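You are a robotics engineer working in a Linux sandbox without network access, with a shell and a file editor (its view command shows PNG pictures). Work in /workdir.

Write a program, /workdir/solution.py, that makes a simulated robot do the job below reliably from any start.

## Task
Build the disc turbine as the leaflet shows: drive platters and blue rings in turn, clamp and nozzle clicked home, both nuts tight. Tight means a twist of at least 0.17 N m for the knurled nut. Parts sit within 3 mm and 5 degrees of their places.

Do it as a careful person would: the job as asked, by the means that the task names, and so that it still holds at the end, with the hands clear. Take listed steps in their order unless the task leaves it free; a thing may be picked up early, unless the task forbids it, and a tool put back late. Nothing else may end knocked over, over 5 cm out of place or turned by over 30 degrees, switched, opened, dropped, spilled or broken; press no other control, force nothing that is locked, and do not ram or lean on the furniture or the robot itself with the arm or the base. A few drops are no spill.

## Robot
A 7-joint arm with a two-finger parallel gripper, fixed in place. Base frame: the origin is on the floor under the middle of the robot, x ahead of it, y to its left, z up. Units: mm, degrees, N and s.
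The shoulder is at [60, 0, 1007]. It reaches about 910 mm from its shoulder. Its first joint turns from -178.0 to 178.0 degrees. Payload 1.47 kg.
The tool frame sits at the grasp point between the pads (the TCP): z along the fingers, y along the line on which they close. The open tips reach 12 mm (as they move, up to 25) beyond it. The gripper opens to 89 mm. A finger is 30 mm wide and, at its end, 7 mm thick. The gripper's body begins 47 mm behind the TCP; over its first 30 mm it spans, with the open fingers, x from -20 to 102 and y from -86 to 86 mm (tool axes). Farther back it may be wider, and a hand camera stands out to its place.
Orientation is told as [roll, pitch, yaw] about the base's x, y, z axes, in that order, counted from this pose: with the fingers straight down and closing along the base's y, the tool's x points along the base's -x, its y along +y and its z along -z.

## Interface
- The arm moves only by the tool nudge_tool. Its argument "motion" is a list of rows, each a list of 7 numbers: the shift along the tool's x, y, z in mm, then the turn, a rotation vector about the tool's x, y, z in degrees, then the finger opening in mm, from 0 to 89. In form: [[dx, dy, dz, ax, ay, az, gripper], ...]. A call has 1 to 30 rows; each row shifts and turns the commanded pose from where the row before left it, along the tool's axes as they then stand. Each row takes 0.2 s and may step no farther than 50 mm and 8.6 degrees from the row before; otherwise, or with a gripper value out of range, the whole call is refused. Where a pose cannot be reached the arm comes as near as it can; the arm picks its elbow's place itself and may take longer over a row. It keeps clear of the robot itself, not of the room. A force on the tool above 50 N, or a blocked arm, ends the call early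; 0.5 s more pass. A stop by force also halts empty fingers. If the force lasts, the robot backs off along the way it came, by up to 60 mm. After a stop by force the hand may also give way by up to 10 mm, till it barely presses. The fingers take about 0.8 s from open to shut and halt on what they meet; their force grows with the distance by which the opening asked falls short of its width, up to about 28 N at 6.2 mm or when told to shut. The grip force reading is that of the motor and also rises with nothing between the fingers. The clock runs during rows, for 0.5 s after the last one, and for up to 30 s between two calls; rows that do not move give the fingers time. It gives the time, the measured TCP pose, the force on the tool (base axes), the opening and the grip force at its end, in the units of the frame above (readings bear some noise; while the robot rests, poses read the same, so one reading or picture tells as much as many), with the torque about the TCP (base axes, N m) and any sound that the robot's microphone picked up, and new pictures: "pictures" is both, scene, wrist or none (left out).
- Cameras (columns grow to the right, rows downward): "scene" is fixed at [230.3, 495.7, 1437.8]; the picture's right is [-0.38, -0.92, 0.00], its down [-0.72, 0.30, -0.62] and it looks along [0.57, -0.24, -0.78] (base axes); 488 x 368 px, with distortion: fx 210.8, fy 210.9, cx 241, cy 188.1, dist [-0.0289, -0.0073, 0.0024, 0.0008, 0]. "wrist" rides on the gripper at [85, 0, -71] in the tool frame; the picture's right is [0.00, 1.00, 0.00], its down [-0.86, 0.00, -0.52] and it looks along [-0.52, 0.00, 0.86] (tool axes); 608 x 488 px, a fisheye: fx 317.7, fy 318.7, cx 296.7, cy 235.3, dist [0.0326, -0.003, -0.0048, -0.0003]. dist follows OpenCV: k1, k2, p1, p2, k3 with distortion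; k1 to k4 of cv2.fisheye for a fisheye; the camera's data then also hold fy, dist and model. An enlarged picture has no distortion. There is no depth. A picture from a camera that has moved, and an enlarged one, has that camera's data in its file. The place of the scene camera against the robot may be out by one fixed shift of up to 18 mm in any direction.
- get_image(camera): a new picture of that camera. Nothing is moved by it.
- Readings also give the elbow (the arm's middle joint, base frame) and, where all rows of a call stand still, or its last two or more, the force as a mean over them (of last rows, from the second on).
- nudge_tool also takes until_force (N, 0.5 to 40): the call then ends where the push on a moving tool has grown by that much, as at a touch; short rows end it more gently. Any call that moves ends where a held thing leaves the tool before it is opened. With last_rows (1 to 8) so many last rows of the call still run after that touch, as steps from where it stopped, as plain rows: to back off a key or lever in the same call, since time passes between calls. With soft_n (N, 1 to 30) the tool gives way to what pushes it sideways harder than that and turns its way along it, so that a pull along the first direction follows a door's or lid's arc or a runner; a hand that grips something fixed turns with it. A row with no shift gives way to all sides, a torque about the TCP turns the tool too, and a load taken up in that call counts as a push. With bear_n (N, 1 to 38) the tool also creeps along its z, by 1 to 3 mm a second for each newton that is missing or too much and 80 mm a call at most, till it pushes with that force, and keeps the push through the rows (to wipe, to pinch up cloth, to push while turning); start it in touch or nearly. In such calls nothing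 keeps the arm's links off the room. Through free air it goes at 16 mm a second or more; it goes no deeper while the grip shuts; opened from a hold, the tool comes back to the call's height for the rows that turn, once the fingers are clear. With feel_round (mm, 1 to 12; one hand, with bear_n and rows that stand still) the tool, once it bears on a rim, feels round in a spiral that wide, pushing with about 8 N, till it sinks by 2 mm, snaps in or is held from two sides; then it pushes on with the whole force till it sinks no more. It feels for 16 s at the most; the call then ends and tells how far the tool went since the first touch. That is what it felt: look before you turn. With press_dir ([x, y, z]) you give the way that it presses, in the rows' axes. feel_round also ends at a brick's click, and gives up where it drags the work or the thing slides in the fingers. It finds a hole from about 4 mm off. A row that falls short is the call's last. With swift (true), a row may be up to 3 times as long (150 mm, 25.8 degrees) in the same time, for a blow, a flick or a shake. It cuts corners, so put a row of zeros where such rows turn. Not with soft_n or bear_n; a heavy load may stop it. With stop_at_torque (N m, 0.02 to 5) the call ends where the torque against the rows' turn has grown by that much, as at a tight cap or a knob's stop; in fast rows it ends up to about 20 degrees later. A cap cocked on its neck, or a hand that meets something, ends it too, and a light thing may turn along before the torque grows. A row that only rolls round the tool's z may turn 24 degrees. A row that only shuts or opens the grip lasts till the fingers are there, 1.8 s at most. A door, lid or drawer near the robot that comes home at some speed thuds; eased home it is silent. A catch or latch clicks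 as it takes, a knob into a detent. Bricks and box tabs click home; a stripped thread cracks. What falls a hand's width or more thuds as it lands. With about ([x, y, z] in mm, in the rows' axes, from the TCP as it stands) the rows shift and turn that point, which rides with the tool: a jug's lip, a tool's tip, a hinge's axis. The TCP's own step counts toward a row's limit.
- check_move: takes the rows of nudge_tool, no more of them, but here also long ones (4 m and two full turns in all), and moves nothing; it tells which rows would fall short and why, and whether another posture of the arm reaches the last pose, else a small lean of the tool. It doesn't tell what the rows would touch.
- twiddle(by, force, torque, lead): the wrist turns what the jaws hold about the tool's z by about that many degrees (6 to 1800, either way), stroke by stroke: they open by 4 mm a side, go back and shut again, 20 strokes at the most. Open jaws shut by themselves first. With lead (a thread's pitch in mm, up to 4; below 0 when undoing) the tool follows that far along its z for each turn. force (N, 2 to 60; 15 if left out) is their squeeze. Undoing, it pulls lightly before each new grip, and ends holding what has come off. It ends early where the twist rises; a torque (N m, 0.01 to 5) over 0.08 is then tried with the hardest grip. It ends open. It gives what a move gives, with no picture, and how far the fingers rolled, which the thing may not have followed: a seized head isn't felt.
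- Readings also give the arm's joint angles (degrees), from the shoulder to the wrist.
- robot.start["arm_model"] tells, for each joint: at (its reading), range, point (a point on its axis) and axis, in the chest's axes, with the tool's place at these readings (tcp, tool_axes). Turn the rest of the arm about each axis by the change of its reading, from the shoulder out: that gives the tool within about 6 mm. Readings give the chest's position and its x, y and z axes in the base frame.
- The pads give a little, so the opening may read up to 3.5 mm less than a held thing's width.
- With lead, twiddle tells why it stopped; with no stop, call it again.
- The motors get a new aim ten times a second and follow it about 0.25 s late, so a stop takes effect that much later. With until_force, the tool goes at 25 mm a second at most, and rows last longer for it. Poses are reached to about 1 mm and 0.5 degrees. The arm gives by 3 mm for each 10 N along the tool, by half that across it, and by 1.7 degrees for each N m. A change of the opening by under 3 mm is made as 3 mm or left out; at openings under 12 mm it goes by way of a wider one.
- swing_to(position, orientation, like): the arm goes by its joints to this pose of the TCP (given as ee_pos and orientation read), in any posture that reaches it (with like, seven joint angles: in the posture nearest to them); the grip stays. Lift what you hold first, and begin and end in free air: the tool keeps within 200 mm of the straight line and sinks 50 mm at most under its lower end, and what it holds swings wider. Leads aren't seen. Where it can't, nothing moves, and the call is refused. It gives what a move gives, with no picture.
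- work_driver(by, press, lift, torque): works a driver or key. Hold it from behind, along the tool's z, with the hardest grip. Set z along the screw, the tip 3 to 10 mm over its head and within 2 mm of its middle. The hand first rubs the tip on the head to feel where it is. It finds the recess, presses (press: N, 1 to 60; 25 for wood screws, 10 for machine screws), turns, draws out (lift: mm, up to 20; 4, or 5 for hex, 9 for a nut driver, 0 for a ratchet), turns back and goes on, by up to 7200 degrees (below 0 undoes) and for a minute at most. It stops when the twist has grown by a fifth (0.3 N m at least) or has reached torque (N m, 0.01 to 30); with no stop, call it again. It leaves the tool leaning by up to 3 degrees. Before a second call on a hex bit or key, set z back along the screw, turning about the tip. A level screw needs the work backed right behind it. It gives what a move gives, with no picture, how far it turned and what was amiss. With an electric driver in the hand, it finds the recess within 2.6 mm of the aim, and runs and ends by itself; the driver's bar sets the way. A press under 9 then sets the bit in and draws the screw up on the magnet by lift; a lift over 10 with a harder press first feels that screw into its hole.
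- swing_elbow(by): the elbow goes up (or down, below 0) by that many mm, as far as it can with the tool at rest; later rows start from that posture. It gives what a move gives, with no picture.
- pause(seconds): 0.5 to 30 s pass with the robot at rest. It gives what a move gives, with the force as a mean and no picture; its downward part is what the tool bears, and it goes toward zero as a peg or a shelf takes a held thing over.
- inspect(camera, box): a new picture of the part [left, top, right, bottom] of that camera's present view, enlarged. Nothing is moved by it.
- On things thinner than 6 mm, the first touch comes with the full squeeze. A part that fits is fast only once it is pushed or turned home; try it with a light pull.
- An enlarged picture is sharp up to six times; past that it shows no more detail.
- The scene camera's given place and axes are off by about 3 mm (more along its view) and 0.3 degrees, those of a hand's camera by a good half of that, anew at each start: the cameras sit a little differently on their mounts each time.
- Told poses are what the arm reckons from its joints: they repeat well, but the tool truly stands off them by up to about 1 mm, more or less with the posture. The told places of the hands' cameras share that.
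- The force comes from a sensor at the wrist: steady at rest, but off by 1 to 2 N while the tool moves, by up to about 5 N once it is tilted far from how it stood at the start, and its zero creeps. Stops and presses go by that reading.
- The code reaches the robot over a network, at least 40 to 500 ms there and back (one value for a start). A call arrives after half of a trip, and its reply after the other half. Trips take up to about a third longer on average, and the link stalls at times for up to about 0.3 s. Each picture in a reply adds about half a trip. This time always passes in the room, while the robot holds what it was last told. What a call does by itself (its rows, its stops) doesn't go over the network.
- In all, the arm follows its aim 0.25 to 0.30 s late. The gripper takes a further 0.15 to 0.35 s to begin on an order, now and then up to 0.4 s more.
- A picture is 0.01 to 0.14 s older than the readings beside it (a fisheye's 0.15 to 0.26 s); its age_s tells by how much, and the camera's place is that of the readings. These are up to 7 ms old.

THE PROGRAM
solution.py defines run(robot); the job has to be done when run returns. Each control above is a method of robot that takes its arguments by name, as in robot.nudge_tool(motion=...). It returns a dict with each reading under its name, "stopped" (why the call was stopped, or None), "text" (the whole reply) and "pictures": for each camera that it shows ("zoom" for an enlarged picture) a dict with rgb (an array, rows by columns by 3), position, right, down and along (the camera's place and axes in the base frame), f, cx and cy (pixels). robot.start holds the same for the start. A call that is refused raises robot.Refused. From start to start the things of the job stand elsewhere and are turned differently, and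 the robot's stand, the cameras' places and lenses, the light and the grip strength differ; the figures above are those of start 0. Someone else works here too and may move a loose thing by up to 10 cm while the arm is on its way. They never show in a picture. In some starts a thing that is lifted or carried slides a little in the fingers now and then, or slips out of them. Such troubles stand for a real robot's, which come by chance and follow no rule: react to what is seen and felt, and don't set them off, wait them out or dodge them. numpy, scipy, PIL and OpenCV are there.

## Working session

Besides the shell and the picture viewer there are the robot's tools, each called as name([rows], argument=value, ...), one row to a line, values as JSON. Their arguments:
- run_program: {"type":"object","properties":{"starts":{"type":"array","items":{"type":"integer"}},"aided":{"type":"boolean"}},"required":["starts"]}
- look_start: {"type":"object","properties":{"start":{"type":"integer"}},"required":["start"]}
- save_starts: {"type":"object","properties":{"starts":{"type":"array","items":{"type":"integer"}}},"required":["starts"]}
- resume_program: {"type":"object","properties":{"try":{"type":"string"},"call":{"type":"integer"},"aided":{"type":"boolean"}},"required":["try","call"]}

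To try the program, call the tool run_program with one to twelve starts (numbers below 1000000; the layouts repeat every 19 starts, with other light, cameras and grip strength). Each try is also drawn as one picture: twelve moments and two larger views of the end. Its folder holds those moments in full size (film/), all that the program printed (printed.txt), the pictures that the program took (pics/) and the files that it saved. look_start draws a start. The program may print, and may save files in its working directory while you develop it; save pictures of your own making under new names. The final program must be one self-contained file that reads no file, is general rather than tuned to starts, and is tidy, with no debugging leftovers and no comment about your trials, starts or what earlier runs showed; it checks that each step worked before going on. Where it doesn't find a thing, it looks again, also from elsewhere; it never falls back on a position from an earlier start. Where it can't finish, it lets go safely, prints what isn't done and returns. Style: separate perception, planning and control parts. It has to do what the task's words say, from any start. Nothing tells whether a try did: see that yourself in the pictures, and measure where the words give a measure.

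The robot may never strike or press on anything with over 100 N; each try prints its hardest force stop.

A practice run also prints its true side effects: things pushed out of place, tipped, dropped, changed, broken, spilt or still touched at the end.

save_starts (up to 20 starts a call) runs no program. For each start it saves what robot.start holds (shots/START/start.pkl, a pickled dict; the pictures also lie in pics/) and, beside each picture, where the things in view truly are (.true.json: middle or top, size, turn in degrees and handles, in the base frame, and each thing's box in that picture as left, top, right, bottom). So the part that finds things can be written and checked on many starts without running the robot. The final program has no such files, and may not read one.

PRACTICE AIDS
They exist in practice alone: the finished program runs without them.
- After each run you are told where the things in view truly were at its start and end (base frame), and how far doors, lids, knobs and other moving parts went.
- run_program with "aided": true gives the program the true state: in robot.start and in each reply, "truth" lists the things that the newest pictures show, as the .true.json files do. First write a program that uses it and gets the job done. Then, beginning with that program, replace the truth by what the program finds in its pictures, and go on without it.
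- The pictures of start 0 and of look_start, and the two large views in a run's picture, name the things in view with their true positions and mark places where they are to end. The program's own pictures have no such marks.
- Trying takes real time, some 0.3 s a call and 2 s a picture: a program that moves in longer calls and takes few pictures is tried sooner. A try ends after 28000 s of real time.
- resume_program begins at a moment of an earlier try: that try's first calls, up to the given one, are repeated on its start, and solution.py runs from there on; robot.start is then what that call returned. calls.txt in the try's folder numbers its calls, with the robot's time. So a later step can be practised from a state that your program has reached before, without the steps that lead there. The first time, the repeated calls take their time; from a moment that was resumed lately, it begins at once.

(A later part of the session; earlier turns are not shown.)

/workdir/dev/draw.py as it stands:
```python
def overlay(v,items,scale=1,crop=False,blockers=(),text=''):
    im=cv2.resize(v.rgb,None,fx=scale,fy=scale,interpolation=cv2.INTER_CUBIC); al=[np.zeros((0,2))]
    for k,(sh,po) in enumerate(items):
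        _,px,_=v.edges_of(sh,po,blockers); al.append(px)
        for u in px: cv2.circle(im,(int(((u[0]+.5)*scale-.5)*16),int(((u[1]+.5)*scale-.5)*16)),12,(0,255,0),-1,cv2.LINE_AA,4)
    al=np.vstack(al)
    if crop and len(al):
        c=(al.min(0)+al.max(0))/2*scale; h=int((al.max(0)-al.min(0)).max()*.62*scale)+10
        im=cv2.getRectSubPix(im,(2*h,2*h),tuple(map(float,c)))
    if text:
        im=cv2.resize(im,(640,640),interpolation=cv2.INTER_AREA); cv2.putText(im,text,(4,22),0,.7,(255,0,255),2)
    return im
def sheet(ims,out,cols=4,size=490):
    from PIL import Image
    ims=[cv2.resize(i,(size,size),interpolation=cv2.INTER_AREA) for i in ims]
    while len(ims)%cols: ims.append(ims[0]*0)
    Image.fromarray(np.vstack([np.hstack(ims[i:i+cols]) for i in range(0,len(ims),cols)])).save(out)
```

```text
truly, at the start (base frame, mm): turbine base middle [531.0, -139.0, 779.0], turned -83.0 degrees; rotor hub middle [276.0, -117.0, 759.0], turned -56.0 degrees; drive platter middle [366.0, 110.0, 762.0], turned -85.0 degrees; spacer ring middle [360.0, -272.0, 760.0], turned -90.0 degrees; drive platter middle [417.0, 22.0, 762.0], turned -85.0 degrees; spacer ring middle [418.0, -273.0, 760.0], turned -90.0 degrees; drive platter middle [451.0, 118.0, 762.0], turned -85.0 degrees; spacer ring middle [476.0, -273.0, 760.0], turned -90.0 degrees; drive platter middle [502.0, 30.0, 762.0], turned -85.0 degrees; spacer ring middle [534.0, -274.0, 760.0], turned -90.0 degrees; drive platter middle [537.0, 126.0, 762.0], turned -85.0 degrees; turbine casing middle [424.0, -379.0, 762.0], turned 172.0 degrees; turbine cover middle [589.0, -405.0, 751.0], turned -31.0 degrees; platter clamp middle [323.0, -209.0, 745.0], turned 71.0 degrees; air nozzle middle [385.0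, -76.0, 756.0], turned 38.0 degrees; knurled nut middle [341.0, -111.0, 750.0], turned -133.0 degrees
truly, at the end (base frame, mm): turbine base middle [531.0, -139.0, 779.0], turned -83.0 degrees; rotor hub middle [531.0, -139.0, 778.0], turned -37.0 degrees; drive platter middle [531.0, -139.0, 764.0], turned -118.0 degrees; drive platter middle [531.0, -139.0, 770.0], turned -18.0 degrees; spacer ring middle [418.0, -272.0, 760.0], turned -91.0 degrees; drive platter middle [451.0, 117.0, 762.0], turned -85.0 degrees; spacer ring middle [476.0, -273.0, 760.0], turned -91.0 degrees; drive platter middle [502.0, 30.0, 762.0], turned -85.0 degrees; spacer ring middle [534.0, -273.0, 760.0], turned -91.0 degrees; drive platter middle [537.0, 125.0, 762.0], turned -85.0 degrees; turbine casing middle [424.0, -379.0, 762.0], turned 172.0 degrees; turbine cover middle [589.0, -405.0, 751.0], turned -31.0 degrees; platter clamp middle [531.0, -139.0, 793.0], turned -149.0 degrees; air nozzle middle [385.0, -76.0, 756.0], turned 38.0 degrees; knurled nut middle [341.0, -111.0, 750.0], turned -133.0 degrees; knurled nut middle [625.0, 8.0, 750.0], turned 48.0 degrees
80.3] o=[-0.7, -0.4, 43.5] F=[0.5, 0.3, -0.2] T=[-0.05, 0.06, 0.02] w=15.5 g=0.0 J=[-45, 11, 29, 120, -7, 49, 125] 
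#238 r1 nudge_tool {'motion': 1} t=601.9 p=[530.8, -140.5, 880.3] o=[-0.7, -0.4, 43.5] F=[0.5, 0.4, -0.3] T=[-0.05, 0.07, 0.01] w=44.5 g=0.0 J=[-45, 11, 29, 120, -7, 49, 125] mean force: [0.48, 0.32, -0.2]
#239 r2 inspect
     fit clamp score 0.91 at [ 530.44 -138.98  786.8 ] yaw 97.1 tilt 0.2 change [-1.67 -0.23 -7.88  0.22 -0.01 -0.  ]
   error [-1.67 -0.21 -0.88] 0.2
                                                                                                                                                                                                                                                                                                                                                                                                                                                                                                                                                                                                                                                                                                                                                                                                                                                                                                                                                                                                                                                                                                                                                                                                                                                                                                                                                                                                                                                                                                                                                                                                                                                                                                                                                                                                                                                                                                                                                                                                                                                                       real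 1259 calls 240

start 28: the program ran to its end; ended at 715 s after 221 calls; force stops 0; side effects: none; picture: runs/029_start28/film.png
truly, at the start (base frame, mm): turbine base middle [346.0, 337.0, 779.0], turned 148.0 degrees; rotor hub middle [406.0, 522.0, 759.0], turned 43.0 degrees; drive platter middle [105.0, 445.0, 762.0], turned -47.0 degrees; spacer ring middle [392.0, 153.0, 760.0], turned -45.0 degrees; drive platter middle [199.0, 407.0, 762.0], turned -47.0 degrees; spacer ring middle [433.0, 194.0, 760.0], turned -45.0 degrees; drive platter middle [168.0, 504.0, 762.0], turned -47.0 degrees; spacer ring middle [474.0, 234.0, 760.0], turned -45.0 degrees; drive platter middle [262.0, 466.0, 762.0], turned -47.0 degrees; spacer ring middle [515.0, 275.0, 760.0], turned -45.0 degrees; drive platter middle [231.0, 562.0, 762.0], turned -47.0 degrees; turbine casing middle [509.0, 81.0, 762.0], turned 77.0 degrees; turbine cover middle [703.0, 286.0, 751.0], turned 111.0 degrees; platter clamp middle [316.0, 178.0, 745.0], turned 117.0 degrees; air nozzle middle [437.0, 443.0, 756.0], turned 44.0 degrees; knurled nut middle [513.0, 375.0, 750.0], turned 65.0 degrees
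truly, at the end (base frame, mm): turbine base middle [346.0, 337.0, 779.0], turned 148.0 degrees; rotor hub middle [406.0, 522.0, 759.0], turned 43.0 degrees; drive platter middle [105.0, 445.0, 762.0], turned -47.0 degrees; spacer ring middle [392.0, 153.0, 760.0], turned -45.0 degrees; drive platter middle [199.0, 407.0, 762.0], turned -47.0 degrees; spacer ring middle [433.0, 194.0, 760.0], turned -45.0 degrees; drive platter middle [168.0, 504.0, 762.0], turned -47.0 degrees; spacer ring middle [474.0, 234.0, 760.0], turned -45.0 degrees; drive platter middle [262.0, 466.0, 762.0], turned -47.0 degrees; spacer ring middle [515.0, 275.0, 760.0], turned -45.0 degrees; drive platter middle [231.0, 562.0, 762.0], turned -47.0 degrees; turbine casing middle [352.0, 344.0, 777.0], turned 147.0 degrees; turbine cover middle [347.0, 337.0, 811.0], turned 148.0 degrees; platter clamp middle [316.0, 178.0, 745.0], turned 117.0 degrees; air nozzle middle [375.0, 379.0, 807.0], turned 26.0 degrees; knurled nut middle [513.0, 375.0, 750.0], turned 65.0 degrees
, 9, 40, 133, -8, 40, -139] mean force: [-0.08, -0.37, -0.82]
#220 r1 nudge_tool {'motion': 6} t=715.1 p=[346.8, 336.3, 880.2] o=[0.2, -0.1, 14.9] F=[-0.1, -0.3, -1.1] T=[0.05, 0.0, 0.0] w=41.6 g=0.2 J=[9, 2, 41, 131, -1, 48, -144] mean force: [-0.08, -0.41, -1.0]
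#221 r2 inspect
       truth turbine cover [347, 337, 811, 0] y148.0
     fit cover score 0.72 at [346.82 336.86 799.37] yaw 147.5 tilt 0.2 change [  0.11   0.19 -14.27   0.04  -0.16  -0.09]
   error [ 0.14  0.2  -0.27] 0.2
                                                                                                                                                                                                                                                                                                                                                                                                                                                                                                                                                                                                                                                                                                                                                                                                                                                                                                                                                                                                                                                                                                                                                                                                                                                                                                                                                                                                                                                                                                                                                                                                                                                                                                                                                                                                                                                                                                                                                                                                                                                                       real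 1806 calls 222

start 29: the program ran to its end; ended at 1584 s after 395 calls; force stops 0; side effects: none; picture: runs/029_start29/film.png
truly, at the start (base frame, mm): turbine base middle [429.0, 245.0, 779.0], turned -53.0 degrees; rotor hub middle [621.0, 330.0, 759.0], turned 143.0 degrees; drive platter middle [167.0, 347.0, 762.0], turned -41.0 degrees; spacer ring middle [463.0, 84.0, 760.0], turned -45.0 degrees; drive platter middle [264.0, 320.0, 762.0], turned -41.0 degrees; spacer ring middle [504.0, 125.0, 760.0], turned -45.0 degrees; drive platter middle [223.0, 412.0, 762.0], turned -41.0 degrees; spacer ring middle [545.0, 166.0, 760.0], turned -45.0 degrees; drive platter middle [321.0, 385.0, 762.0], turned -41.0 degrees; spacer ring middle [586.0, 207.0, 760.0], turned -45.0 degrees; drive platter middle [279.0, 477.0, 762.0], turned -41.0 degrees; turbine casing middle [574.0, -5.0, 762.0], turned -142.0 degrees; turbine cover middle [684.0, 144.0, 751.0], turned 25.0 degrees; platter clamp middle [289.0, 209.0, 745.0], turned 27.0 degrees; air nozzle middle [399.0, 114.0, 756.0], turned -90.0 degrees; knurled nut middle [384.0, 588.0, 750.0], turned -36.0 degrees
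truly, at the end (base frame, mm): turbine base middle [430.0, 245.0, 779.0], turned -53.0 degrees; rotor hub middle [621.0, 330.0, 759.0], turned 143.0 degrees; drive platter middle [167.0, 347.0, 762.0], turned -41.0 degrees; spacer ring middle [463.0, 84.0, 760.0], turned -45.0 degrees; drive platter middle [264.0, 320.0, 762.0], turned -41.0 degrees; spacer ring middle [504.0, 125.0, 760.0], turned -45.0 degrees; drive platter middle [223.0, 412.0, 762.0], turned -41.0 degrees; spacer ring middle [545.0, 166.0, 760.0], turned -45.0 degrees; drive platter middle [321.0, 385.0, 762.0], turned -41.0 degrees; spacer ring middle [586.0, 207.0, 760.0], turned -45.0 degrees; drive platter middle [279.0, 477.0, 762.0], turned -41.0 degrees; turbine casing middle [438.0, 251.0, 777.0], turned 127.0 degrees; turbine cover middle [429.0, 244.0, 811.0], turned -53.0 degrees; platter clamp middle [289.0, 209.0, 745.0], turned 27.0 degrees; air nozzle middle [409.0, 340.0, 747.0], turned 119.0 degrees; knurled nut middle [384.0, 588.0, 750.0], turned -36.0 degrees
6, 8, -22, 133, 5, 40, 140] mean force: [0.53, -0.44, -0.11]
#394 r1 nudge_tool {'motion': 6} t=1583.4 p=[429.5, 244.6, 880.1] o=[0.2, -0.1, 69.4] F=[0.1, -0.3, -0.5] T=[0.06, 0.03, 0.0] w=42.1 g=0.1 J=[56, 2, -22, 130, 1, 48, 143] mean force: [0.13, -0.41, -0.29]
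#395 r2 inspect
       truth turbine cover [429, 244, 811, 0] y-53.0
     fit cover score 0.63 at [428.89 244.34 799.22] yaw 127.2 tilt 0.1 change [ -0.61  -0.25 -14.22  -0.05  -0.04   0.09]
   error [-0.6  -0.26 -0.22] 0.1
                                                                                                                                                                                                                                                                                                                                                                                                                                                                                                                                                                                                                                                                                                                                                                                                                                                                                                                                                                                                                                                                                                                                                                                                                                                                                                                                                                                                                                                                                                                                                                                                                                                                                                                                                                                                                                                                                                                                                                                                                                                                       real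 3145 calls 396

start 30: the program ran to its end; ended at 562 s after 203 calls; force stops 0; side effects: none; picture: runs/029_start30/film.png
truly, at the start (base frame, mm): turbine base middle [506.0, 239.0, 779.0], turned -50.0 degrees; rotor hub middle [190.0, 287.0, 759.0], turned -56.0 degrees; drive platter middle [237.0, 364.0, 762.0], turned -49.0 degrees; spacer ring middle [499.0, 49.0, 760.0], turned -45.0 degrees; drive platter middle [330.0, 324.0, 762.0], turned -49.0 degrees; spacer ring middle [540.0, 90.0, 760.0], turned -45.0 degrees; drive platter middle [302.0, 421.0, 762.0], turned -49.0 degrees; spacer ring middle [581.0, 131.0, 760.0], turned -45.0 degrees; drive platter middle [395.0, 381.0, 762.0], turned -49.0 degrees; spacer ring middle [622.0, 172.0, 760.0], turned -45.0 degrees; drive platter middle [366.0, 478.0, 762.0], turned -49.0 degrees; turbine casing middle [558.0, -67.0, 762.0], turned 100.0 degrees; turbine cover middle [747.0, 136.0, 751.0], turned 161.0 degrees; platter clamp middle [641.0, 6.0, 745.0], turned 49.0 degrees; air nozzle middle [391.0, 211.0, 756.0], turned 93.0 degrees; knurled nut middle [657.0, 296.0, 750.0], turned 113.0 degrees
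truly, at the end (base frame, mm): turbine base middle [506.0, 239.0, 779.0], turned -50.0 degrees; rotor hub middle [507.0, 239.0, 778.0], turned -103.0 degrees; drive platter middle [507.0, 239.0, 764.0], turned -65.0 degrees; drive platter middle [507.0, 239.0, 770.0], turned -39.0 degrees; spacer ring middle [540.0, 90.0, 760.0], turned -45.0 degrees; drive platter middle [302.0, 421.0, 762.0], turned -49.0 degrees; spacer ring middle [581.0, 131.0, 760.0], turned -45.0 degrees; drive platter middle [395.0, 381.0, 762.0], turned -49.0 degrees; spacer ring middle [622.0, 172.0, 760.0], turned -45.0 degrees; drive platter middle [366.0, 478.0, 762.0], turned -49.0 degrees; turbine casing middle [558.0, -67.0, 762.0], turned 100.0 degrees; turbine cover middle [747.0, 136.0, 751.0], turned 161.0 degrees; platter clamp middle [507.0, 239.0, 793.0], turned 80.0 degrees; air nozzle middle [391.0, 211.0, 756.0], turned 93.0 degrees; knurled nut middle [657.0, 296.0, 750.0], turned 113.0 degrees; knurled nut middle [455.0, 136.0, 750.0], turned -90.0 degrees
880.8] o=[0.8, -0.3, -31.6] F=[-0.1, 0.0, 0.1] T=[-0.02, -0.03, -0.01] w=15.6 g=0.0 J=[0, 14, 30, 117, -9, 50, -114] 
#202 r1 nudge_tool {'motion': 1} t=561.5 p=[506.7, 238.8, 880.5] o=[0.7, -0.3, -31.6] F=[0.0, 0.2, 0.3] T=[-0.04, -0.02, -0.01] w=44.4 g=0.0 J=[0, 14, 30, 117, -9, 50, -114] mean force: [-0.04, 0.05, 0.21]
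#203 r2 inspect
     fit clamp score 0.90 at [506.27 239.18 787.  ] yaw 130.0 tilt 0.1 change [-0.04  0.31 -6.98 -0.1   0.01 -0.  ]
   error [-0.04  0.3   0.02] 0.1
                                                                                                                                                                                                                                                                                                                                                                                                                                                                                                                                                                                                                                                                                                                                                                                                                                                                                                                                                                                                                                                                                                                                                                                                                                                                                                                                                                                                                                                                                                                                                                                                                                                                                                                                                                                                                                                                                                                                                                                                                                                                       real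 1153 calls 204

start 32: the program ran to its end; ended at 2875 s after 784 calls; force stops 0; side effects: none; picture: runs/029_start32/film.png
truly, at the start (base frame, mm): turbine base middle [529.0, 261.0, 779.0], turned 145.0 degrees; rotor hub middle [264.0, 235.0, 759.0], turned -85.0 degrees; drive platter middle [296.0, 379.0, 762.0], turned -41.0 degrees; spacer ring middle [524.0, 70.0, 760.0], turned -47.0 degrees; drive platter middle [394.0, 351.0, 762.0], turned -41.0 degrees; spacer ring middle [566.0, 109.0, 760.0], turned -47.0 degrees; drive platter middle [353.0, 444.0, 762.0], turned -41.0 degrees; spacer ring middle [609.0, 149.0, 760.0], turned -47.0 degrees; drive platter middle [451.0, 416.0, 762.0], turned -41.0 degrees; spacer ring middle [651.0, 188.0, 760.0], turned -47.0 degrees; drive platter middle [410.0, 509.0, 762.0], turned -41.0 degrees; turbine casing middle [624.0, -19.0, 762.0], turned -132.0 degrees; turbine cover middle [797.0, 145.0, 751.0], turned -49.0 degrees; platter clamp middle [387.0, 200.0, 745.0], turned -162.0 degrees; air nozzle middle [747.0, 291.0, 756.0], turned -159.0 degrees; knurled nut middle [684.0, 365.0, 750.0], turned 92.0 degrees
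truly, at the end (base frame, mm): turbine base middle [529.0, 261.0, 779.0], turned 145.0 degrees; rotor hub middle [264.0, 235.0, 759.0], turned -85.0 degrees; drive platter middle [296.0, 379.0, 762.0], turned -41.0 degrees; spacer ring middle [524.0, 70.0, 760.0], turned -47.0 degrees; drive platter middle [394.0, 351.0, 762.0], turned -41.0 degrees; spacer ring middle [566.0, 109.0, 760.0], turned -47.0 degrees; drive platter middle [353.0, 444.0, 762.0], turned -41.0 degrees; spacer ring middle [609.0, 149.0, 760.0], turned -47.0 degrees; drive platter middle [451.0, 416.0, 762.0], turned -41.0 degrees; spacer ring middle [651.0, 188.0, 760.0], turned -47.0 degrees; drive platter middle [410.0, 509.0, 762.0], turned -41.0 degrees; turbine casing middle [534.0, 269.0, 777.0], turned 145.0 degrees; turbine cover middle [529.0, 261.0, 811.0], turned -35.0 degrees; platter clamp middle [387.0, 200.0, 745.0], turned -162.0 degrees; air nozzle middle [638.0, 97.0, 747.0], turned -148.0 degrees; knurled nut middle [684.0, 365.0, 750.0], turned 92.0 degrees
8, -28, 123, 32, 32, 120] mean force: [-0.26, 0.84, 0.28]
#783 r2 nudge_tool {'motion': 6} t=2875.2 p=[526.4, 256.9, 880.1] o=[-0.1, -14.9, 62.2] F=[0.2, 1.0, 0.3] T=[-0.15, 0.06, -0.01] w=41.5 g=0.1 J=[56, 12, -30, 122, 25, 37, 126] mean force: [0.19, 1.12, 0.33]
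#784 r2 inspect
       truth turbine cover [529, 261, 811, 0] y-35.0
     fit cover score 0.74 at [529.15 261.29 798.58] yaw 145.0 tilt 0.1 change [  0.7    0.26 -14.76   0.07   0.04   0.11]
   error [ 0.69  0.27 -0.76] 0.1
                                                                                                                                                                                                                                                                                                                                                                                                                                                                                                                                                                                                                                                                                                                                                                                                                                                                                                                                                                                                                                                                                                                                                                                                                                                                                                                                                                                                                                                                                                                                                                                                                                                                                                                                                                                                                                                                                                                                                                                                                                                                       real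 4926 calls 785
```

```bash
cd /workdir && ls && ls runs | tail -30 && cat dev/mk.sh && for s in 22 23 29 32; do echo == $s; grep -E "^[a-z]+( [0-9])?: |stray|truth air nozzle|grasps" runs/029_start$s/printed.txt | cut -c1-200 | head -40; done
```

```text
dev
pics
runs
shots
solution.py
src
start0
tab.py
026_start310
026_start311
027_start304
027_start312
027_start313
027_start314
027_start315
027_start316
027_start317
027_start318
027_start319
027_start320
028_start53
028_start54
028_start55
028_start56
028_start58
028_start60
029_start20
029_start21
029_start22
029_start23
029_start24
029_start25
029_start26
029_start27
029_start28
029_start29
029_start30
029_start32
#!/bin/bash
# mk.sh dev [extra files] | final
cd /workdir
if [ "$1" = final ]; then cat src/[a-y]_*.py > solution.py; else shift; cat src/[a-y]_*.py dev/draw.py "$@" dev/wrap.py > solution.py; fi
python3 -c "import solution" && wc -l solution.py; rm -rf __pycache__
== 22
   grasps 4 cost 2.4 lean 0 side 85 0.1s
casing: dropped for the test
   stray casing near [595.  80. 875.] score 0.33 mid [606.69  62.89 761.05] tilt 0 417s
   grasps 232 cost 3.9 lean 0 side 87 1.6s
   grasps 6 cost 1.4 lean 0 side 51 0.1s
   grasps 6 cost 1.4 lean 0 side 43 0.1s
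       truth air nozzle [679, 339, 747, 90] y177.0
nozzle: dropped for the test
   stray nozzle near [677. 317. 855.] score 0.47 mid [676.81 338.94 745.81] tilt 90 60s
   grasps 760 cost 98.3 lean 0 side 122 11.1s
   grasps 760 cost 98.0 lean 0 side 122 12.7s
       truth air nozzle [679, 340, 862, 90] y177.0
       truth air nozzle [462, 228, 879, 31] y-11.0
       truth air nozzle [475, 215, 747, 90] y45.0
   stray nozzle near [462. 227. 764.] score 0.40 mid [473.31 214.37 745.77] tilt 90 75s
   grasps 760 cost 81.0 lean 10 side 253 1.9s
   grasps 760 cost 80.4 lean 10 side 252 3.0s
       truth air nozzle [474, 215, 858, 91] y48.0
       truth air nozzle [459, 230, 870, 21] y-37.0
       truth air nozzle [462, 209, 747, 90] y51.0
   stray nozzle near [459. 229. 756.] score 0.44 mid [460.59 208.39 745.86] tilt 90 105s
   grasps 760 cost 79.4 lean 10 side 247 3.5s
   grasps 760 cost 78.7 lean 10 side 246 1.5s
       truth air nozzle [461, 209, 860, 90] y51.0
       truth air nozzle [478, 222, 747, 90] y40.0
   stray nozzle near [460. 228. 756.] score 0.42 mid [476.34 221.24 746.36] tilt 90 95s
   grasps 760 cost 80.7 lean 10 side 257 3.7s
   grasps 760 cost 79.5 lean 10 side 257 1.3s
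       truth air nozzle [477, 221, 860, 90] y40.0
       truth air nozzle [446, 228, 870, 21] y-27.0
nozzle: it could not be stood up
       truth air nozzle [471, 217, 747, 90] y41.0
   stray nozzle near [458. 229. 756.] score 0.44 mid [469.35 216.28 746.18] tilt 90 80s
   grasps 760 cost 80.0 lean 10 side 257 3.5s
   grasps 760 cost 79.0 lean 10 side 257 1.3s
       truth air nozzle [471, 217, 860, 90] y41.0
       truth air nozzle [459, 231, 872, 21] y-13.0
       truth air nozzle [467, 213, 747, 90] y60.0
   stray nozzle near [459. 229. 755.] score 0.42 mid [466.21 211.7  745.91] tilt 90 97s
   grasps 760 cost 81.6 lean 10 side 237 4.4s
== 23
   grasps 4 cost 2.1 lean 0 side 81 0.1s
casing: it is no longer where it was seen
   stray casing near [598.  43. 772.] score 0.39 mid [580.74  17.99 762.31] tilt 0 399s
   grasps 232 cost 0.8 lean 0 side 78 0.2s
casing: dropped for the test
   stray casing near [581.  18. 856.] score 0.38 mid [589.18  -0.14 761.85] tilt 0 265s
   grasps 232 cost 3.6 lean 0 side 75 0.6s
   grasps 6 cost 0.7 lean 0 side 283 0.1s
   grasps 6 cost 0.7 lean 0 side 285 0.1s
       truth air nozzle [514, 196, 747, 90] y65.0
nozzle: dropped for the test
   stray nozzle near [480. 190. 861.] score 0.42 mid [512.72 195.73 746.88] tilt 90 98s
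   grasps 760 cost 81.9 lean 10 side 228 3.8s
   grasps 760 cost 81.5 lean 10 side 228 1.5s
       truth air nozzle [513, 196, 859, 90] y65.0
       truth air nozzle [595, 124, 871, 20] y-153.0
       truth air nozzle [596, 138, 747, 90] y-152.0
   stray nozzle near [594. 124. 756.] score 0.43 mid [595.38 138.51 746.12] tilt 90 85s
   grasps 760 cost 83.5 lean 10 side 76 5.2s
   grasps 760 cost 82.6 lean 10 side 76 1.2s
       truth air nozzle [596, 138, 859, 90] y-152.0
       truth air nozzle [596, 122, 880, 20] y-94.0
       truth air nozzle [591, 135, 747, 90] y-151.0
   stray nozzle near [595. 123. 766.] score 0.43 mid [590.33 135.65 746.59] tilt 90 74s
   grasps 760 cost 83.6 lean 10 side 75 4.9s
   grasps 760 cost 82.8 lean 10 side 75 2.8s
       truth air nozzle [591, 136, 859, 90] y-151.0
       truth air nozzle [597, 122, 879, 21] y-94.0
       truth air nozzle [589, 136, 747, 90] y-152.0
   stray nozzle near [595. 123. 765.] score 0.43 mid [588.35 136.15 746.72] tilt 90 49s
   grasps 760 cost 84.2 lean 10 side 75 5.7s
   grasps 760 cost 83.3 lean 10 side 75 6.4s
       truth air nozzle [589, 136, 859, 90] y-152.0
nozzle: it could not be stood up
       truth air nozzle [594, 141, 747, 90] y58.0
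   stray nozzle near [596. 123. 765.] score 0.37 mid [592.6  140.83 746.68] tilt 90 40s
   grasps 760 cost 83.2 lean 10 side 47 1.9s
   grasps 760 cost 82.4 lean 10 side 46 4.6s
       truth air nozzle [593, 141, 860, 90] y58.0
   stray nozzle near [596. 123. 767.] score 0.45 mid [589.18 136.38 746.45] tilt 90 41s
== 29
   grasps 4 cost 1.6 lean 0 side 275 0.1s
casing: dropped for the test
   stray casing near [580. -12. 875.] score 0.35 mid [578.62 -24.54 762.21] tilt 0 397s
   grasps 232 cost 3.7 lean 0 side 192 0.9s
   grasps 6 cost 1.1 lean 0 side 285 0.1s
   grasps 6 cost 1.2 lean 0 side 108 0.1s
       truth air nozzle [371, 100, 747, 90] y78.0
nozzle: dropped for the test
   stray nozzle near [398. 115. 841.] score 0.44 mid [370.03  99.59 746.6 ] tilt 90 171s
   grasps 760 cost 85.8 lean 9 side 31 4.9s
   grasps 760 cost 85.2 lean 9 side 31 3.2s
       truth air nozzle [371, 100, 860, 90] y78.0
       truth air nozzle [514, 354, 862, 26] y95.0
       truth air nozzle [506, 367, 747, 90] y35.0
   stray nozzle near [514. 354. 755.] score 0.44 mid [505.28 366.67 746.51] tilt 90 109s
   grasps 760 cost 67.4 lean 60 side 276 3.4s
   grasps 760 cost 65.6 lean 60 side 276 4.0s
       truth air nozzle [470, 276, 868, 2] y92.0
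       truth air nozzle [468, 271, 811, 20] y89.0
       truth air nozzle [421, 296, 762, 90] y72.0
nozzle: it is not on its seat
   stray nozzle near [470. 276. 791.] score 0.00 mid [469.74 275.72 806.87] tilt 0 90s
   stray nozzle near [418. 298. 761.] score 0.40 mid [421.04 296.07 761.72] tilt 89 37s
   grasps 760 cost 238.2 lean 0 side 236 6.4s
   grasps 760 cost 245.1 lean 0 side 236 6.3s
nozzle: the hand met something
   stray nozzle near [421. 296. 762.] score 0.00 mid [421.28 295.99 777.47] tilt 0 41s
   stray nozzle near [418. 298. 761.] score 0.45 mid [420.87 295.77 761.48] tilt 90 73s
   grasps 760 cost 280.5 lean 0 side 236 5.3s
drag: [424. 301. 793.] [-20.  35.   0.]
       truth air nozzle [422, 306, 762, 90] y94.0
   stray nozzle near [409. 316. 761.] score 0.37 mid [422.03 306.24 761.33] tilt 90 39s
   grasps 760 cost 112.2 lean 7 side 216 2.4s
   grasps 760 cost 111.4 lean 7 side 216 5.0s
nozzle: the hand met something
   stray nozzle near [422. 306. 761.] score 0.43 mid [421.88 306.26 761.34] tilt 90 41s
   grasps 760 cost 146.8 lean 0 side 216 2.3s
drag: [422. 312. 793.] [-20.  35.   0.]
       truth air nozzle [409, 340, 747, 90] y119.0
   stray nozzle near [410. 327. 761.] score 0.34 mid [408.8  339.52 746.07] tilt 90 61s
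== 32
   grasps 4 cost 2.4 lean 0 side 85 0.0s
casing: dropped for the test
   stray casing near [631. -25. 875.] score 0.40 mid [616.47 -23.18 761.62] tilt 0 415s
   grasps 232 cost 3.6 lean 0 side 193 1.1s
   grasps 114 cost 10.2 lean 10 side 186 0.2s
   grasps 114 cost 12.3 lean 10 side 182 0.5s
       truth air nozzle [747, 259, 747, 90] y48.0
nozzle: dropped for the test
   stray nozzle near [746. 289. 841.] score 0.47 mid [746.96 258.93 745.81] tilt 90 159s
   grasps 760 cost 100.7 lean 7 side 243 7.5s
   grasps 760 cost 100.8 lean 7 side 242 5.9s
       truth air nozzle [747, 259, 860, 90] y48.0
       truth air nozzle [637, 77, 860, 30] y137.0
       truth air nozzle [639, 94, 747, 90] y-157.0
   stray nozzle near [636.  78. 756.] score 0.35 mid [638.49  93.66 746.09] tilt 92 90s
   grasps 760 cost 81.0 lean 10 side 77 3.4s
   grasps 760 cost 78.9 lean 10 side 77 6.5s
       truth air nozzle [639, 94, 861, 90] y-157.0
       truth air nozzle [636, 75, 862, 26] y-158.0
       truth air nozzle [629, 94, 747, 90] y-157.0
   stray nozzle near [636.  77. 757.] score 0.44 mid [629.23  94.17 746.27] tilt 90 37s
   grasps 760 cost 80.1 lean 10 side 77 1.3s
   grasps 760 cost 79.8 lean 10 side 77 2.5s
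       truth air nozzle [630, 94, 860, 93] y-158.0
       truth air nozzle [637, 75, 870, 23] y-150.0
       truth air nozzle [617, 94, 747, 90] y145.0
   stray nozzle near [619.  75. 757.] score 0.45 mid [617.    94.43 746.45] tilt 90 81s
   grasps 760 cost 93.9 lean 10 side 135 1.7s
   grasps 760 cost 96.3 lean 15 side 135 1.4s
       truth air nozzle [618, 93, 859, 90] y145.0
       truth air nozzle [620, 76, 869, 31] y71.0
nozzle: it could not be stood up
       truth air nozzle [630, 90, 747, 90] y163.0
   stray nozzle near [621.  79. 755.] score 0.42 mid [629.52  90.01 746.57] tilt 90 82s
   grasps 760 cost 81.0 lean 10 side 116 2.6s
   grasps 760 cost 81.0 lean 10 side 116 1.2s
       truth air nozzle [631, 90, 861, 90] y163.0
       truth air nozzle [637, 76, 861, 26] y144.0
   stray nozzle near [636.  77. 755.] score 0.44 mid [629.18  93.07 746.21] tilt 90 86s
   grasps 760 cost 80.5 lean 10 side 79 4.9s
```

```bash
cd /workdir && cat src/j_task.py
```

```text
ATTEMPTS = 14
TIGHT_TWISTS = np.linspace(0.28, 0.2, 12)  # N m; each time the fingers slip on the nut, the next one is tried
ENTRY_SHIFTS = [np.zeros(3)] * 2 + [radius * heading(137.5 * k) for k, radius in enumerate(np.linspace(0.5, 1.6, 9))]


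class Builder:
    """Does the steps of the leaflet, and checks each."""

    def __init__(self, robot):
        self.layout, space = Layout(), Workspace(robot.start)
        self.arm = Arm(robot, space)
        self.eyes = Eyes(robot, self.arm)
        self.planner = Planner(space, self.layout)
        self.scout = Scout(self.arm, self.eyes, self.planner)
        self.steps = assembly_steps()
        self.held = None        # the part between the fingers, told in the tool frame
        self.on_seat = False    # whether the present part is on its pin or in its socket
        self.last_place = None  # where it was last known to be

    def build(self):
        self.scout.survey()
        while self.steps:
            self.complete(self.steps[0])
            self.steps.pop(0)

    def complete(self, step):
        """Does one step; after a setback it goes on from wherever the part then is."""
        self.on_seat, self.last_place, self.arm.sounds, self.planner.failed = False, None, "", []
        for attempt in range(ATTEMPTS):
            try:
                self.arm.unwind(self.layout.base.pose)
                if not self.on_seat:
                    self.fetch(step)
                if not self.on_seat:
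                    self.insert(step)
                if step.fastening:
                    self.fasten(step)
                self.release()
                return self.check(step, tolerance=min(1.8 + 0.4 * attempt, 3.0))
            except Setback as setback:
                print(f"{step.name}: {setback}")
                self.retreat(step)
        raise Defeat(f"the {step.name} could not be fitted")

    def retreat(self, step):
        """Gets the hand back to travel height after a setback."""
        with suppress(Setback):
            if self.held and (self.on_seat or not self.arm.holds(self.held.kind)):
                self.on_seat = flat_distance(self.arm.pose @ self.held.pose, self.layout.seat_of(step)) < 6
                self.release()
            self.arm.rise(rest=2)

    def withdraw(self):
        """Puts down what the hand still holds and takes it clear."""
        for _ in range(3):
            with suppress(Setback):
                if self.held:
                    self.set_down()
        self.arm.follow(straight(self.arm.aim, raised(over(self.arm.aim), 60), 25, gentle=True))

    # ---- taking a part ----

    def fetch(self, step):
        """Gets hold of the part so that it can be fitted; one that lies on its side is first stood up."""
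        for _ in range(8):
            if not self.held:
                thing = self.locate(step)
                if self.on_seat:
                    return
                self.take(thing, self.layout.seat_of(step))
            elif self.held.kind is step.kind and self.can_be_fitted(step):
                return
            else:
                self.set_down()
        raise Setback("it could not be stood up")

    def can_be_fitted(self, step):
        _, cost = self.planner.fitting(step.kind, self.held.pose, self.layout.seat_of(step), self.arm.side)
        within_leans = LEANS[0] - 5 < slant_of(self.held.pose) < LEANS[-1] + 5
        return tilt_of(self.arm.aim @ self.held.pose) < 8 or (cost < AWKWARD and within_leans)

    def locate(self, step):
        """The part for a step: the one that was begun with, if there is one, else the nearest."""
        waiting = [thing for thing in self.layout.loose if thing.kind is step.kind]
        if self.last_place is None and waiting:
            thing = min(waiting, key=lambda thing: self.planner.space.polar(thing.pose)[1])
            self.layout.loose.remove(thing)
            return thing
        thing = self.scout.search(step.kind, self.last_place)
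        gap = thing.pose[:3, 3] - self.layout.seat_of(step)[:3, 3]
        self.on_seat = np.linalg.norm(gap[:2]) < 2.5 and gap[2] < step.landing + 1.8 and tilt_of(thing.pose) < 10
        return thing

    def sight(self, thing, span):
        """Measures a waiting part anew."""
        self.last_place = thing.waist
        thing = self.eyes.measure(thing, self.layout.things(), span)
        if not thing.seen:
            raise Setback("it is no longer where it was seen")
        return thing

    def take(self, thing, seat):
        """Picks a part up, measuring it twice on the way down."""
        self.last_place, failed = thing.waist, self.planner.failed
        grasp = self.planner.best_grasp(thing, seat, self.arm.side)
        if len(failed) >= (1 if grasp.hazard > 1.8 * AWKWARD else 3):
            return self.drag(thing)
        hold, self.arm.opening = inverse(grasp.tool) @ thing.pose, grasp.opening
        self.arm.travel(over(grasp.tool))
        thing = self.sight(thing, 9.0)
        if thing.kind is NOZZLE:  # its flats show only from near by
            grasp = self.planner.best_grasp(thing, seat, self.arm.side)
            hold, self.arm.opening = inverse(grasp.tool) @ thing.pose, grasp.opening
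            self.arm.travel(over(grasp.tool))
        tool = thing.pose @ inverse(hold)
        failed.append(tool)
        clearance = thing.points[:, 2].max() + 35 - tool[2, 3]
        if self.arm.lower(tool, (clearance, 4.9), (clearance, 1), (clearance, 1)) > clearance + 3:
            raise Setback("the hand met something")
        thing = self.sight(thing, 3.0)
        self.close_on(thing, thing.pose @ inverse(hold))
        lifted = raised(self.arm.aim, 9)
        self.arm.run(straight(self.arm.aim, lifted, 3.1) + straight(lifted, over(lifted), 20, gentle=True), rest=0)
        failed.clear()

    def drag(self, thing):
        """Draws a part that the fingers cannot get round into the open."""
        tool, shift = self.planner.dragging(thing)
        self.planner.failed.clear()
        self.arm.opening = 0.0
        self.arm.travel(over(tool))
        if self.arm.lower(tool, (5, 4.9), (-4, 1.0), force=3.0) < 4:
            self.arm.wipe(shift)
            self.last_place = thing.waist + 0.6 * shift
        self.arm.rise()

    def close_on(self, thing, tool):
        """Comes down to a grasp and checks by the opening that the part is held."""
        if self.arm.lower(tool, (5, 4.9), (0, 2.0)) > 2.5:
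            raise Setback("the fingers met something")
        self.arm.grip(PLATTER.width - 9 if thing.kind is PLATTER else 0)  # shut fingers would reach under a platter
        hold = inverse(self.arm.pose) @ thing.pose
        hold[1, 3] -= carry(inverse(self.arm.pose), thing.waist)[1]
        self.held = Thing(thing.kind, hold)
        if not self.arm.holds(thing.kind):
            raise Setback("the fingers did not close on it")

    def release(self):
        if self.held:
            self.last_place = carry(self.arm.pose, self.held.waist)
            self.arm.grip(opening_for(self.held.kind))
            self.held = None
            if lean_of(self.arm.aim) > 40:  # rising at once, the fingers could hook under it
                self.arm.follow(straight(self.arm.aim, self.arm.aim @ make_pose((0, 0, -50)), 10))
            self.arm.rise(rest=2)

    def look_at_held(self):
        """Measures how the part now sits between the fingers."""
        kind = self.held.kind
        if not self.arm.holds(kind):
            raise Setback("it has slipped out")
        held = self.eyes.measure_held(kind, self.held.pose, 4)
        if held.score < 1.2 * kind.likeness:
            held = max(held, self.eyes.measure_held(kind, self.held.pose, 11), key=lambda thing: thing.score)
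        if held.score > 0.7 * kind.likeness:
            self.held.pose = inverse(self.arm.pose) @ held.pose
        return Thing(kind, self.arm.pose @ self.held.pose)

    def set_down(self):
        """Puts the held part on a free place of the bench."""
        lift = max(self.held.points[:, 2].max() - 55, 0)  # a part that hangs far below the fingers is carried higher
        self.arm.travel(raised(over(self.arm.aim), lift), 20)
        for _ in range(2):
            self.look_at_held()
            tool = self.planner.resting_place(self.held.kind, self.held.pose, self.arm.aim)
            self.arm.travel(raised(over(tool), lift), 30)
        if self.arm.lower(tool, (12, 4.9), (-6, 0.8), force=3.5) > 5 + lift / 4:
            self.planner.blocked.append(tool)
            raise Setback("the place for putting it down is not free")
        self.release()

    # ---- fitting it ----

    def insert(self, step):
        """Brings the held part over its seat and lowers it; where it meets the pin's end, it is aimed anew."""
        for _ in range(3):
            spin, _ = self.planner.fitting(step.kind, self.held.pose, self.layout.seat_of(step), self.arm.side)
            self.arm.travel(over(self.layout.seat_of(step) @ spin @ inverse(self.held.pose)), 30)
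            if self.scout.track_base(self.look_at_held()):
                break
        legs = [(step.depth + 3, 4.9), (step.landing - 6, 1.0)]
        if step.depth > 13:
            legs[1:1] = [(step.depth - 3, 1.0), (4, 3.0)]
        for shift in ENTRY_SHIFTS:
            tool = shifted(self.layout.seat_of(step) @ spin @ inverse(self.held.pose), shift)
            short = self.arm.lower(tool, *legs)
            if step.landing + 3 < short < step.depth - 3:
                short = self.arm.lower(tool, *legs)
            if step.fastening == "plug" and short < step.depth:  # under a push the socket's mouth guides it in
                self.push_home()
                short = 0.0 if self.arm.clicked else self.look_at_held().pose[2, 3] - self.layout.seat_of(step)[2, 3]
            if short < max(step.depth - 3, (step.depth + step.landing) / 2, 3.3):
                self.arm.ease_off()
                self.on_seat = True
                return
            self.arm.run(straight(self.arm.aim, raised(self.arm.aim, 6), 3.1))
            self.look_at_held()
        if step.fastening:
            self.set_down()
        raise Setback("it did not go in")

    def fasten(self, step):
        """Brings a part that is on its pin or in its socket home."""
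        if step.fastening == "thread":
            if not self.held or lean_of(self.arm.aim) > 3:
                self.regrip(step)
            return self.screw_down()
        if step.fastening == "plug" and not self.arm.clicked:  # it has to be held, for it does not stand by itself
            if not self.held:
                self.regrip(step)
            self.push_home()
        self.release()
        for _ in range(3):
            if not self.arm.clicked:
                self.press_on_top(step)
        if not self.arm.clicked:
            print(f"{step.name}: no click was heard under the full push")

    def sight_on_seat(self, step):
        """The part of this step as it sits on its pin or in its socket."""
        seat = self.layout.seat_of(step)
        if lean_of(self.arm.aim) > 15 or flat_distance(self.arm.aim, seat) > 30:
            self.arm.travel(self.planner.viewpoints(seat[:3, 3])[self.arm.side > 180])
        thing = self.eyes.measure_seated(step.kind, seat, step.depth, self.layout.things())
        if not thing.seen or tilt_of(thing.pose) > 12 or any(map(thing.is_same, self.layout.things())):
            self.on_seat, self.last_place = False, seat[:3, 3]
            raise Setback("it is not on its seat")
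        return thing

    def regrip(self, step):
        """Takes a part that is on its seat with upright fingers, and bears on it."""
        self.release()
        thing = self.sight_on_seat(step)
        thing.pose = upright(*thing.waist[:2], thing.pose[2, 3], yaw_of(thing.pose))
        tool = self.planner.upright_grasp(thing).tool
        self.arm.opening = opening_for(step.kind)
        self.arm.travel(over(tool))
        self.close_on(thing, tool)
        self.arm.probe((raised(self.arm.aim, self.layout.seat_of(step)[2, 3] - thing.pose[2, 3] - 6), 1.0), force=5.0)
        self.arm.ease_off()

    def press_on_top(self, step):
        """Presses a part home with the finger tips."""
        thing = self.sight_on_seat(step)
        self.arm.opening = 16.0 if step.kind is CLAMP else 0.0
        tool = self.planner.pressing(carry(thing.pose, UP * step.kind.shape.height), self.arm.opening, self.arm.side)
        self.arm.travel(over(tool))
        if self.arm.lower(tool, (4, 4.9), (-4, 1.0), force=4.0) > 4:
            raise Setback("the fingers met something")
        self.push_home()
        self.arm.rise()
        self.arm.grip(opening_for(step.kind))

    def push_home(self):
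        """Pushes in stages till a click is heard, steering against the arm's sideways give."""
        start = self.arm.pose
        inwards = -heading(self.planner.space.polar(start)[0])
        for _ in range(12):
            if self.arm.clicked or self.arm.force[2] > 33 or start[2, 3] - self.arm.pose[2, 3] > 8:
                break
            steer = (0.7 * (start[:3, 3] - self.arm.pose[:3, 3]) + 0.3 * self.arm.force) * LEVEL
            if self.arm.follow(straight(self.arm.aim, shifted(self.arm.aim, steer + inwards - 2.5 * UP), 2.0)):
                break
        self.arm.ease_off()

    def screw_down(self):
        """Runs the nut down with a light grip, stroke by stroke, and tightens it with a firm one."""
        start, axis, roll = self.arm.aim, make_pose(self.held.waist), self.arm.joints[6]
        back, forth = self.planner.stroke(start, -140 - roll, 140 - roll)
        middle, light, sunk = (back + forth) / 2, self.arm.width - 2.5, 0.0

        def rolled(last, stride):
            first = middle + wrap(yaw_of(inverse(start) @ self.arm.aim) - middle)
            angles = np.linspace(first, last, int(abs(last - first) / stride) + 2)
            return [start @ axis @ upright(0, 0, sunk, angle) @ inverse(axis) for angle in angles]

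        def stroke(opening, last, stride, torque):
            poses = [self.arm.aim, *rolled(back, 23.5)]
            reason = self.arm.follow(poses + poses[-1:] * 2, [NUT.width + 7] * (len(poses) + 1) + [opening])
            reason = reason or self.arm.follow(rolled(last, stride)[1:], stop_at_torque=torque - min(self.arm.twist, 0))
            if reason and "torque" not in reason:
                raise Setback(reason)
            return bool(reason)

        for twist in TIGHT_TWISTS.tolist():
            while sunk < 9 and not stroke(light, forth, 23.5, 0.07):
                sunk += THREAD_PITCH * (forth - back) / 360
            if stroke(0.0, min(back + 58, forth), 2.0, twist):
                return
        raise Setback("it did not come tight")

    def check(self, step, tolerance):
        """Looks whether the part sits on its seat, with the hand off it."""
        thing = self.sight_on_seat(step)
        gap = thing.pose[:3, 3] - self.layout.seat_of(step)[:3, 3]
        if np.linalg.norm(gap[:2]) > tolerance + 1 or abs(gap[2]) > tolerance or tilt_of(thing.pose) > 4.5:
            if not step.fastening:
                self.regrip(step)
            raise Setback("it does not sit right")
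        if step.kind is CASING:  # being clear, it is measured less well: its gap is part play, part error
            thing.pose = shifted(thing.pose, -gap / 2)
        self.layout.add_fitted(thing)


def run(robot):
    builder = Builder(robot)
    try:
        builder.build()
        print("The turbine is built.")
    except (Setback, Defeat) as reason:
        print(f"Giving up: {reason}. Not done: {', '.join(step.name for step in builder.steps)}.")
    builder.withdraw()
```

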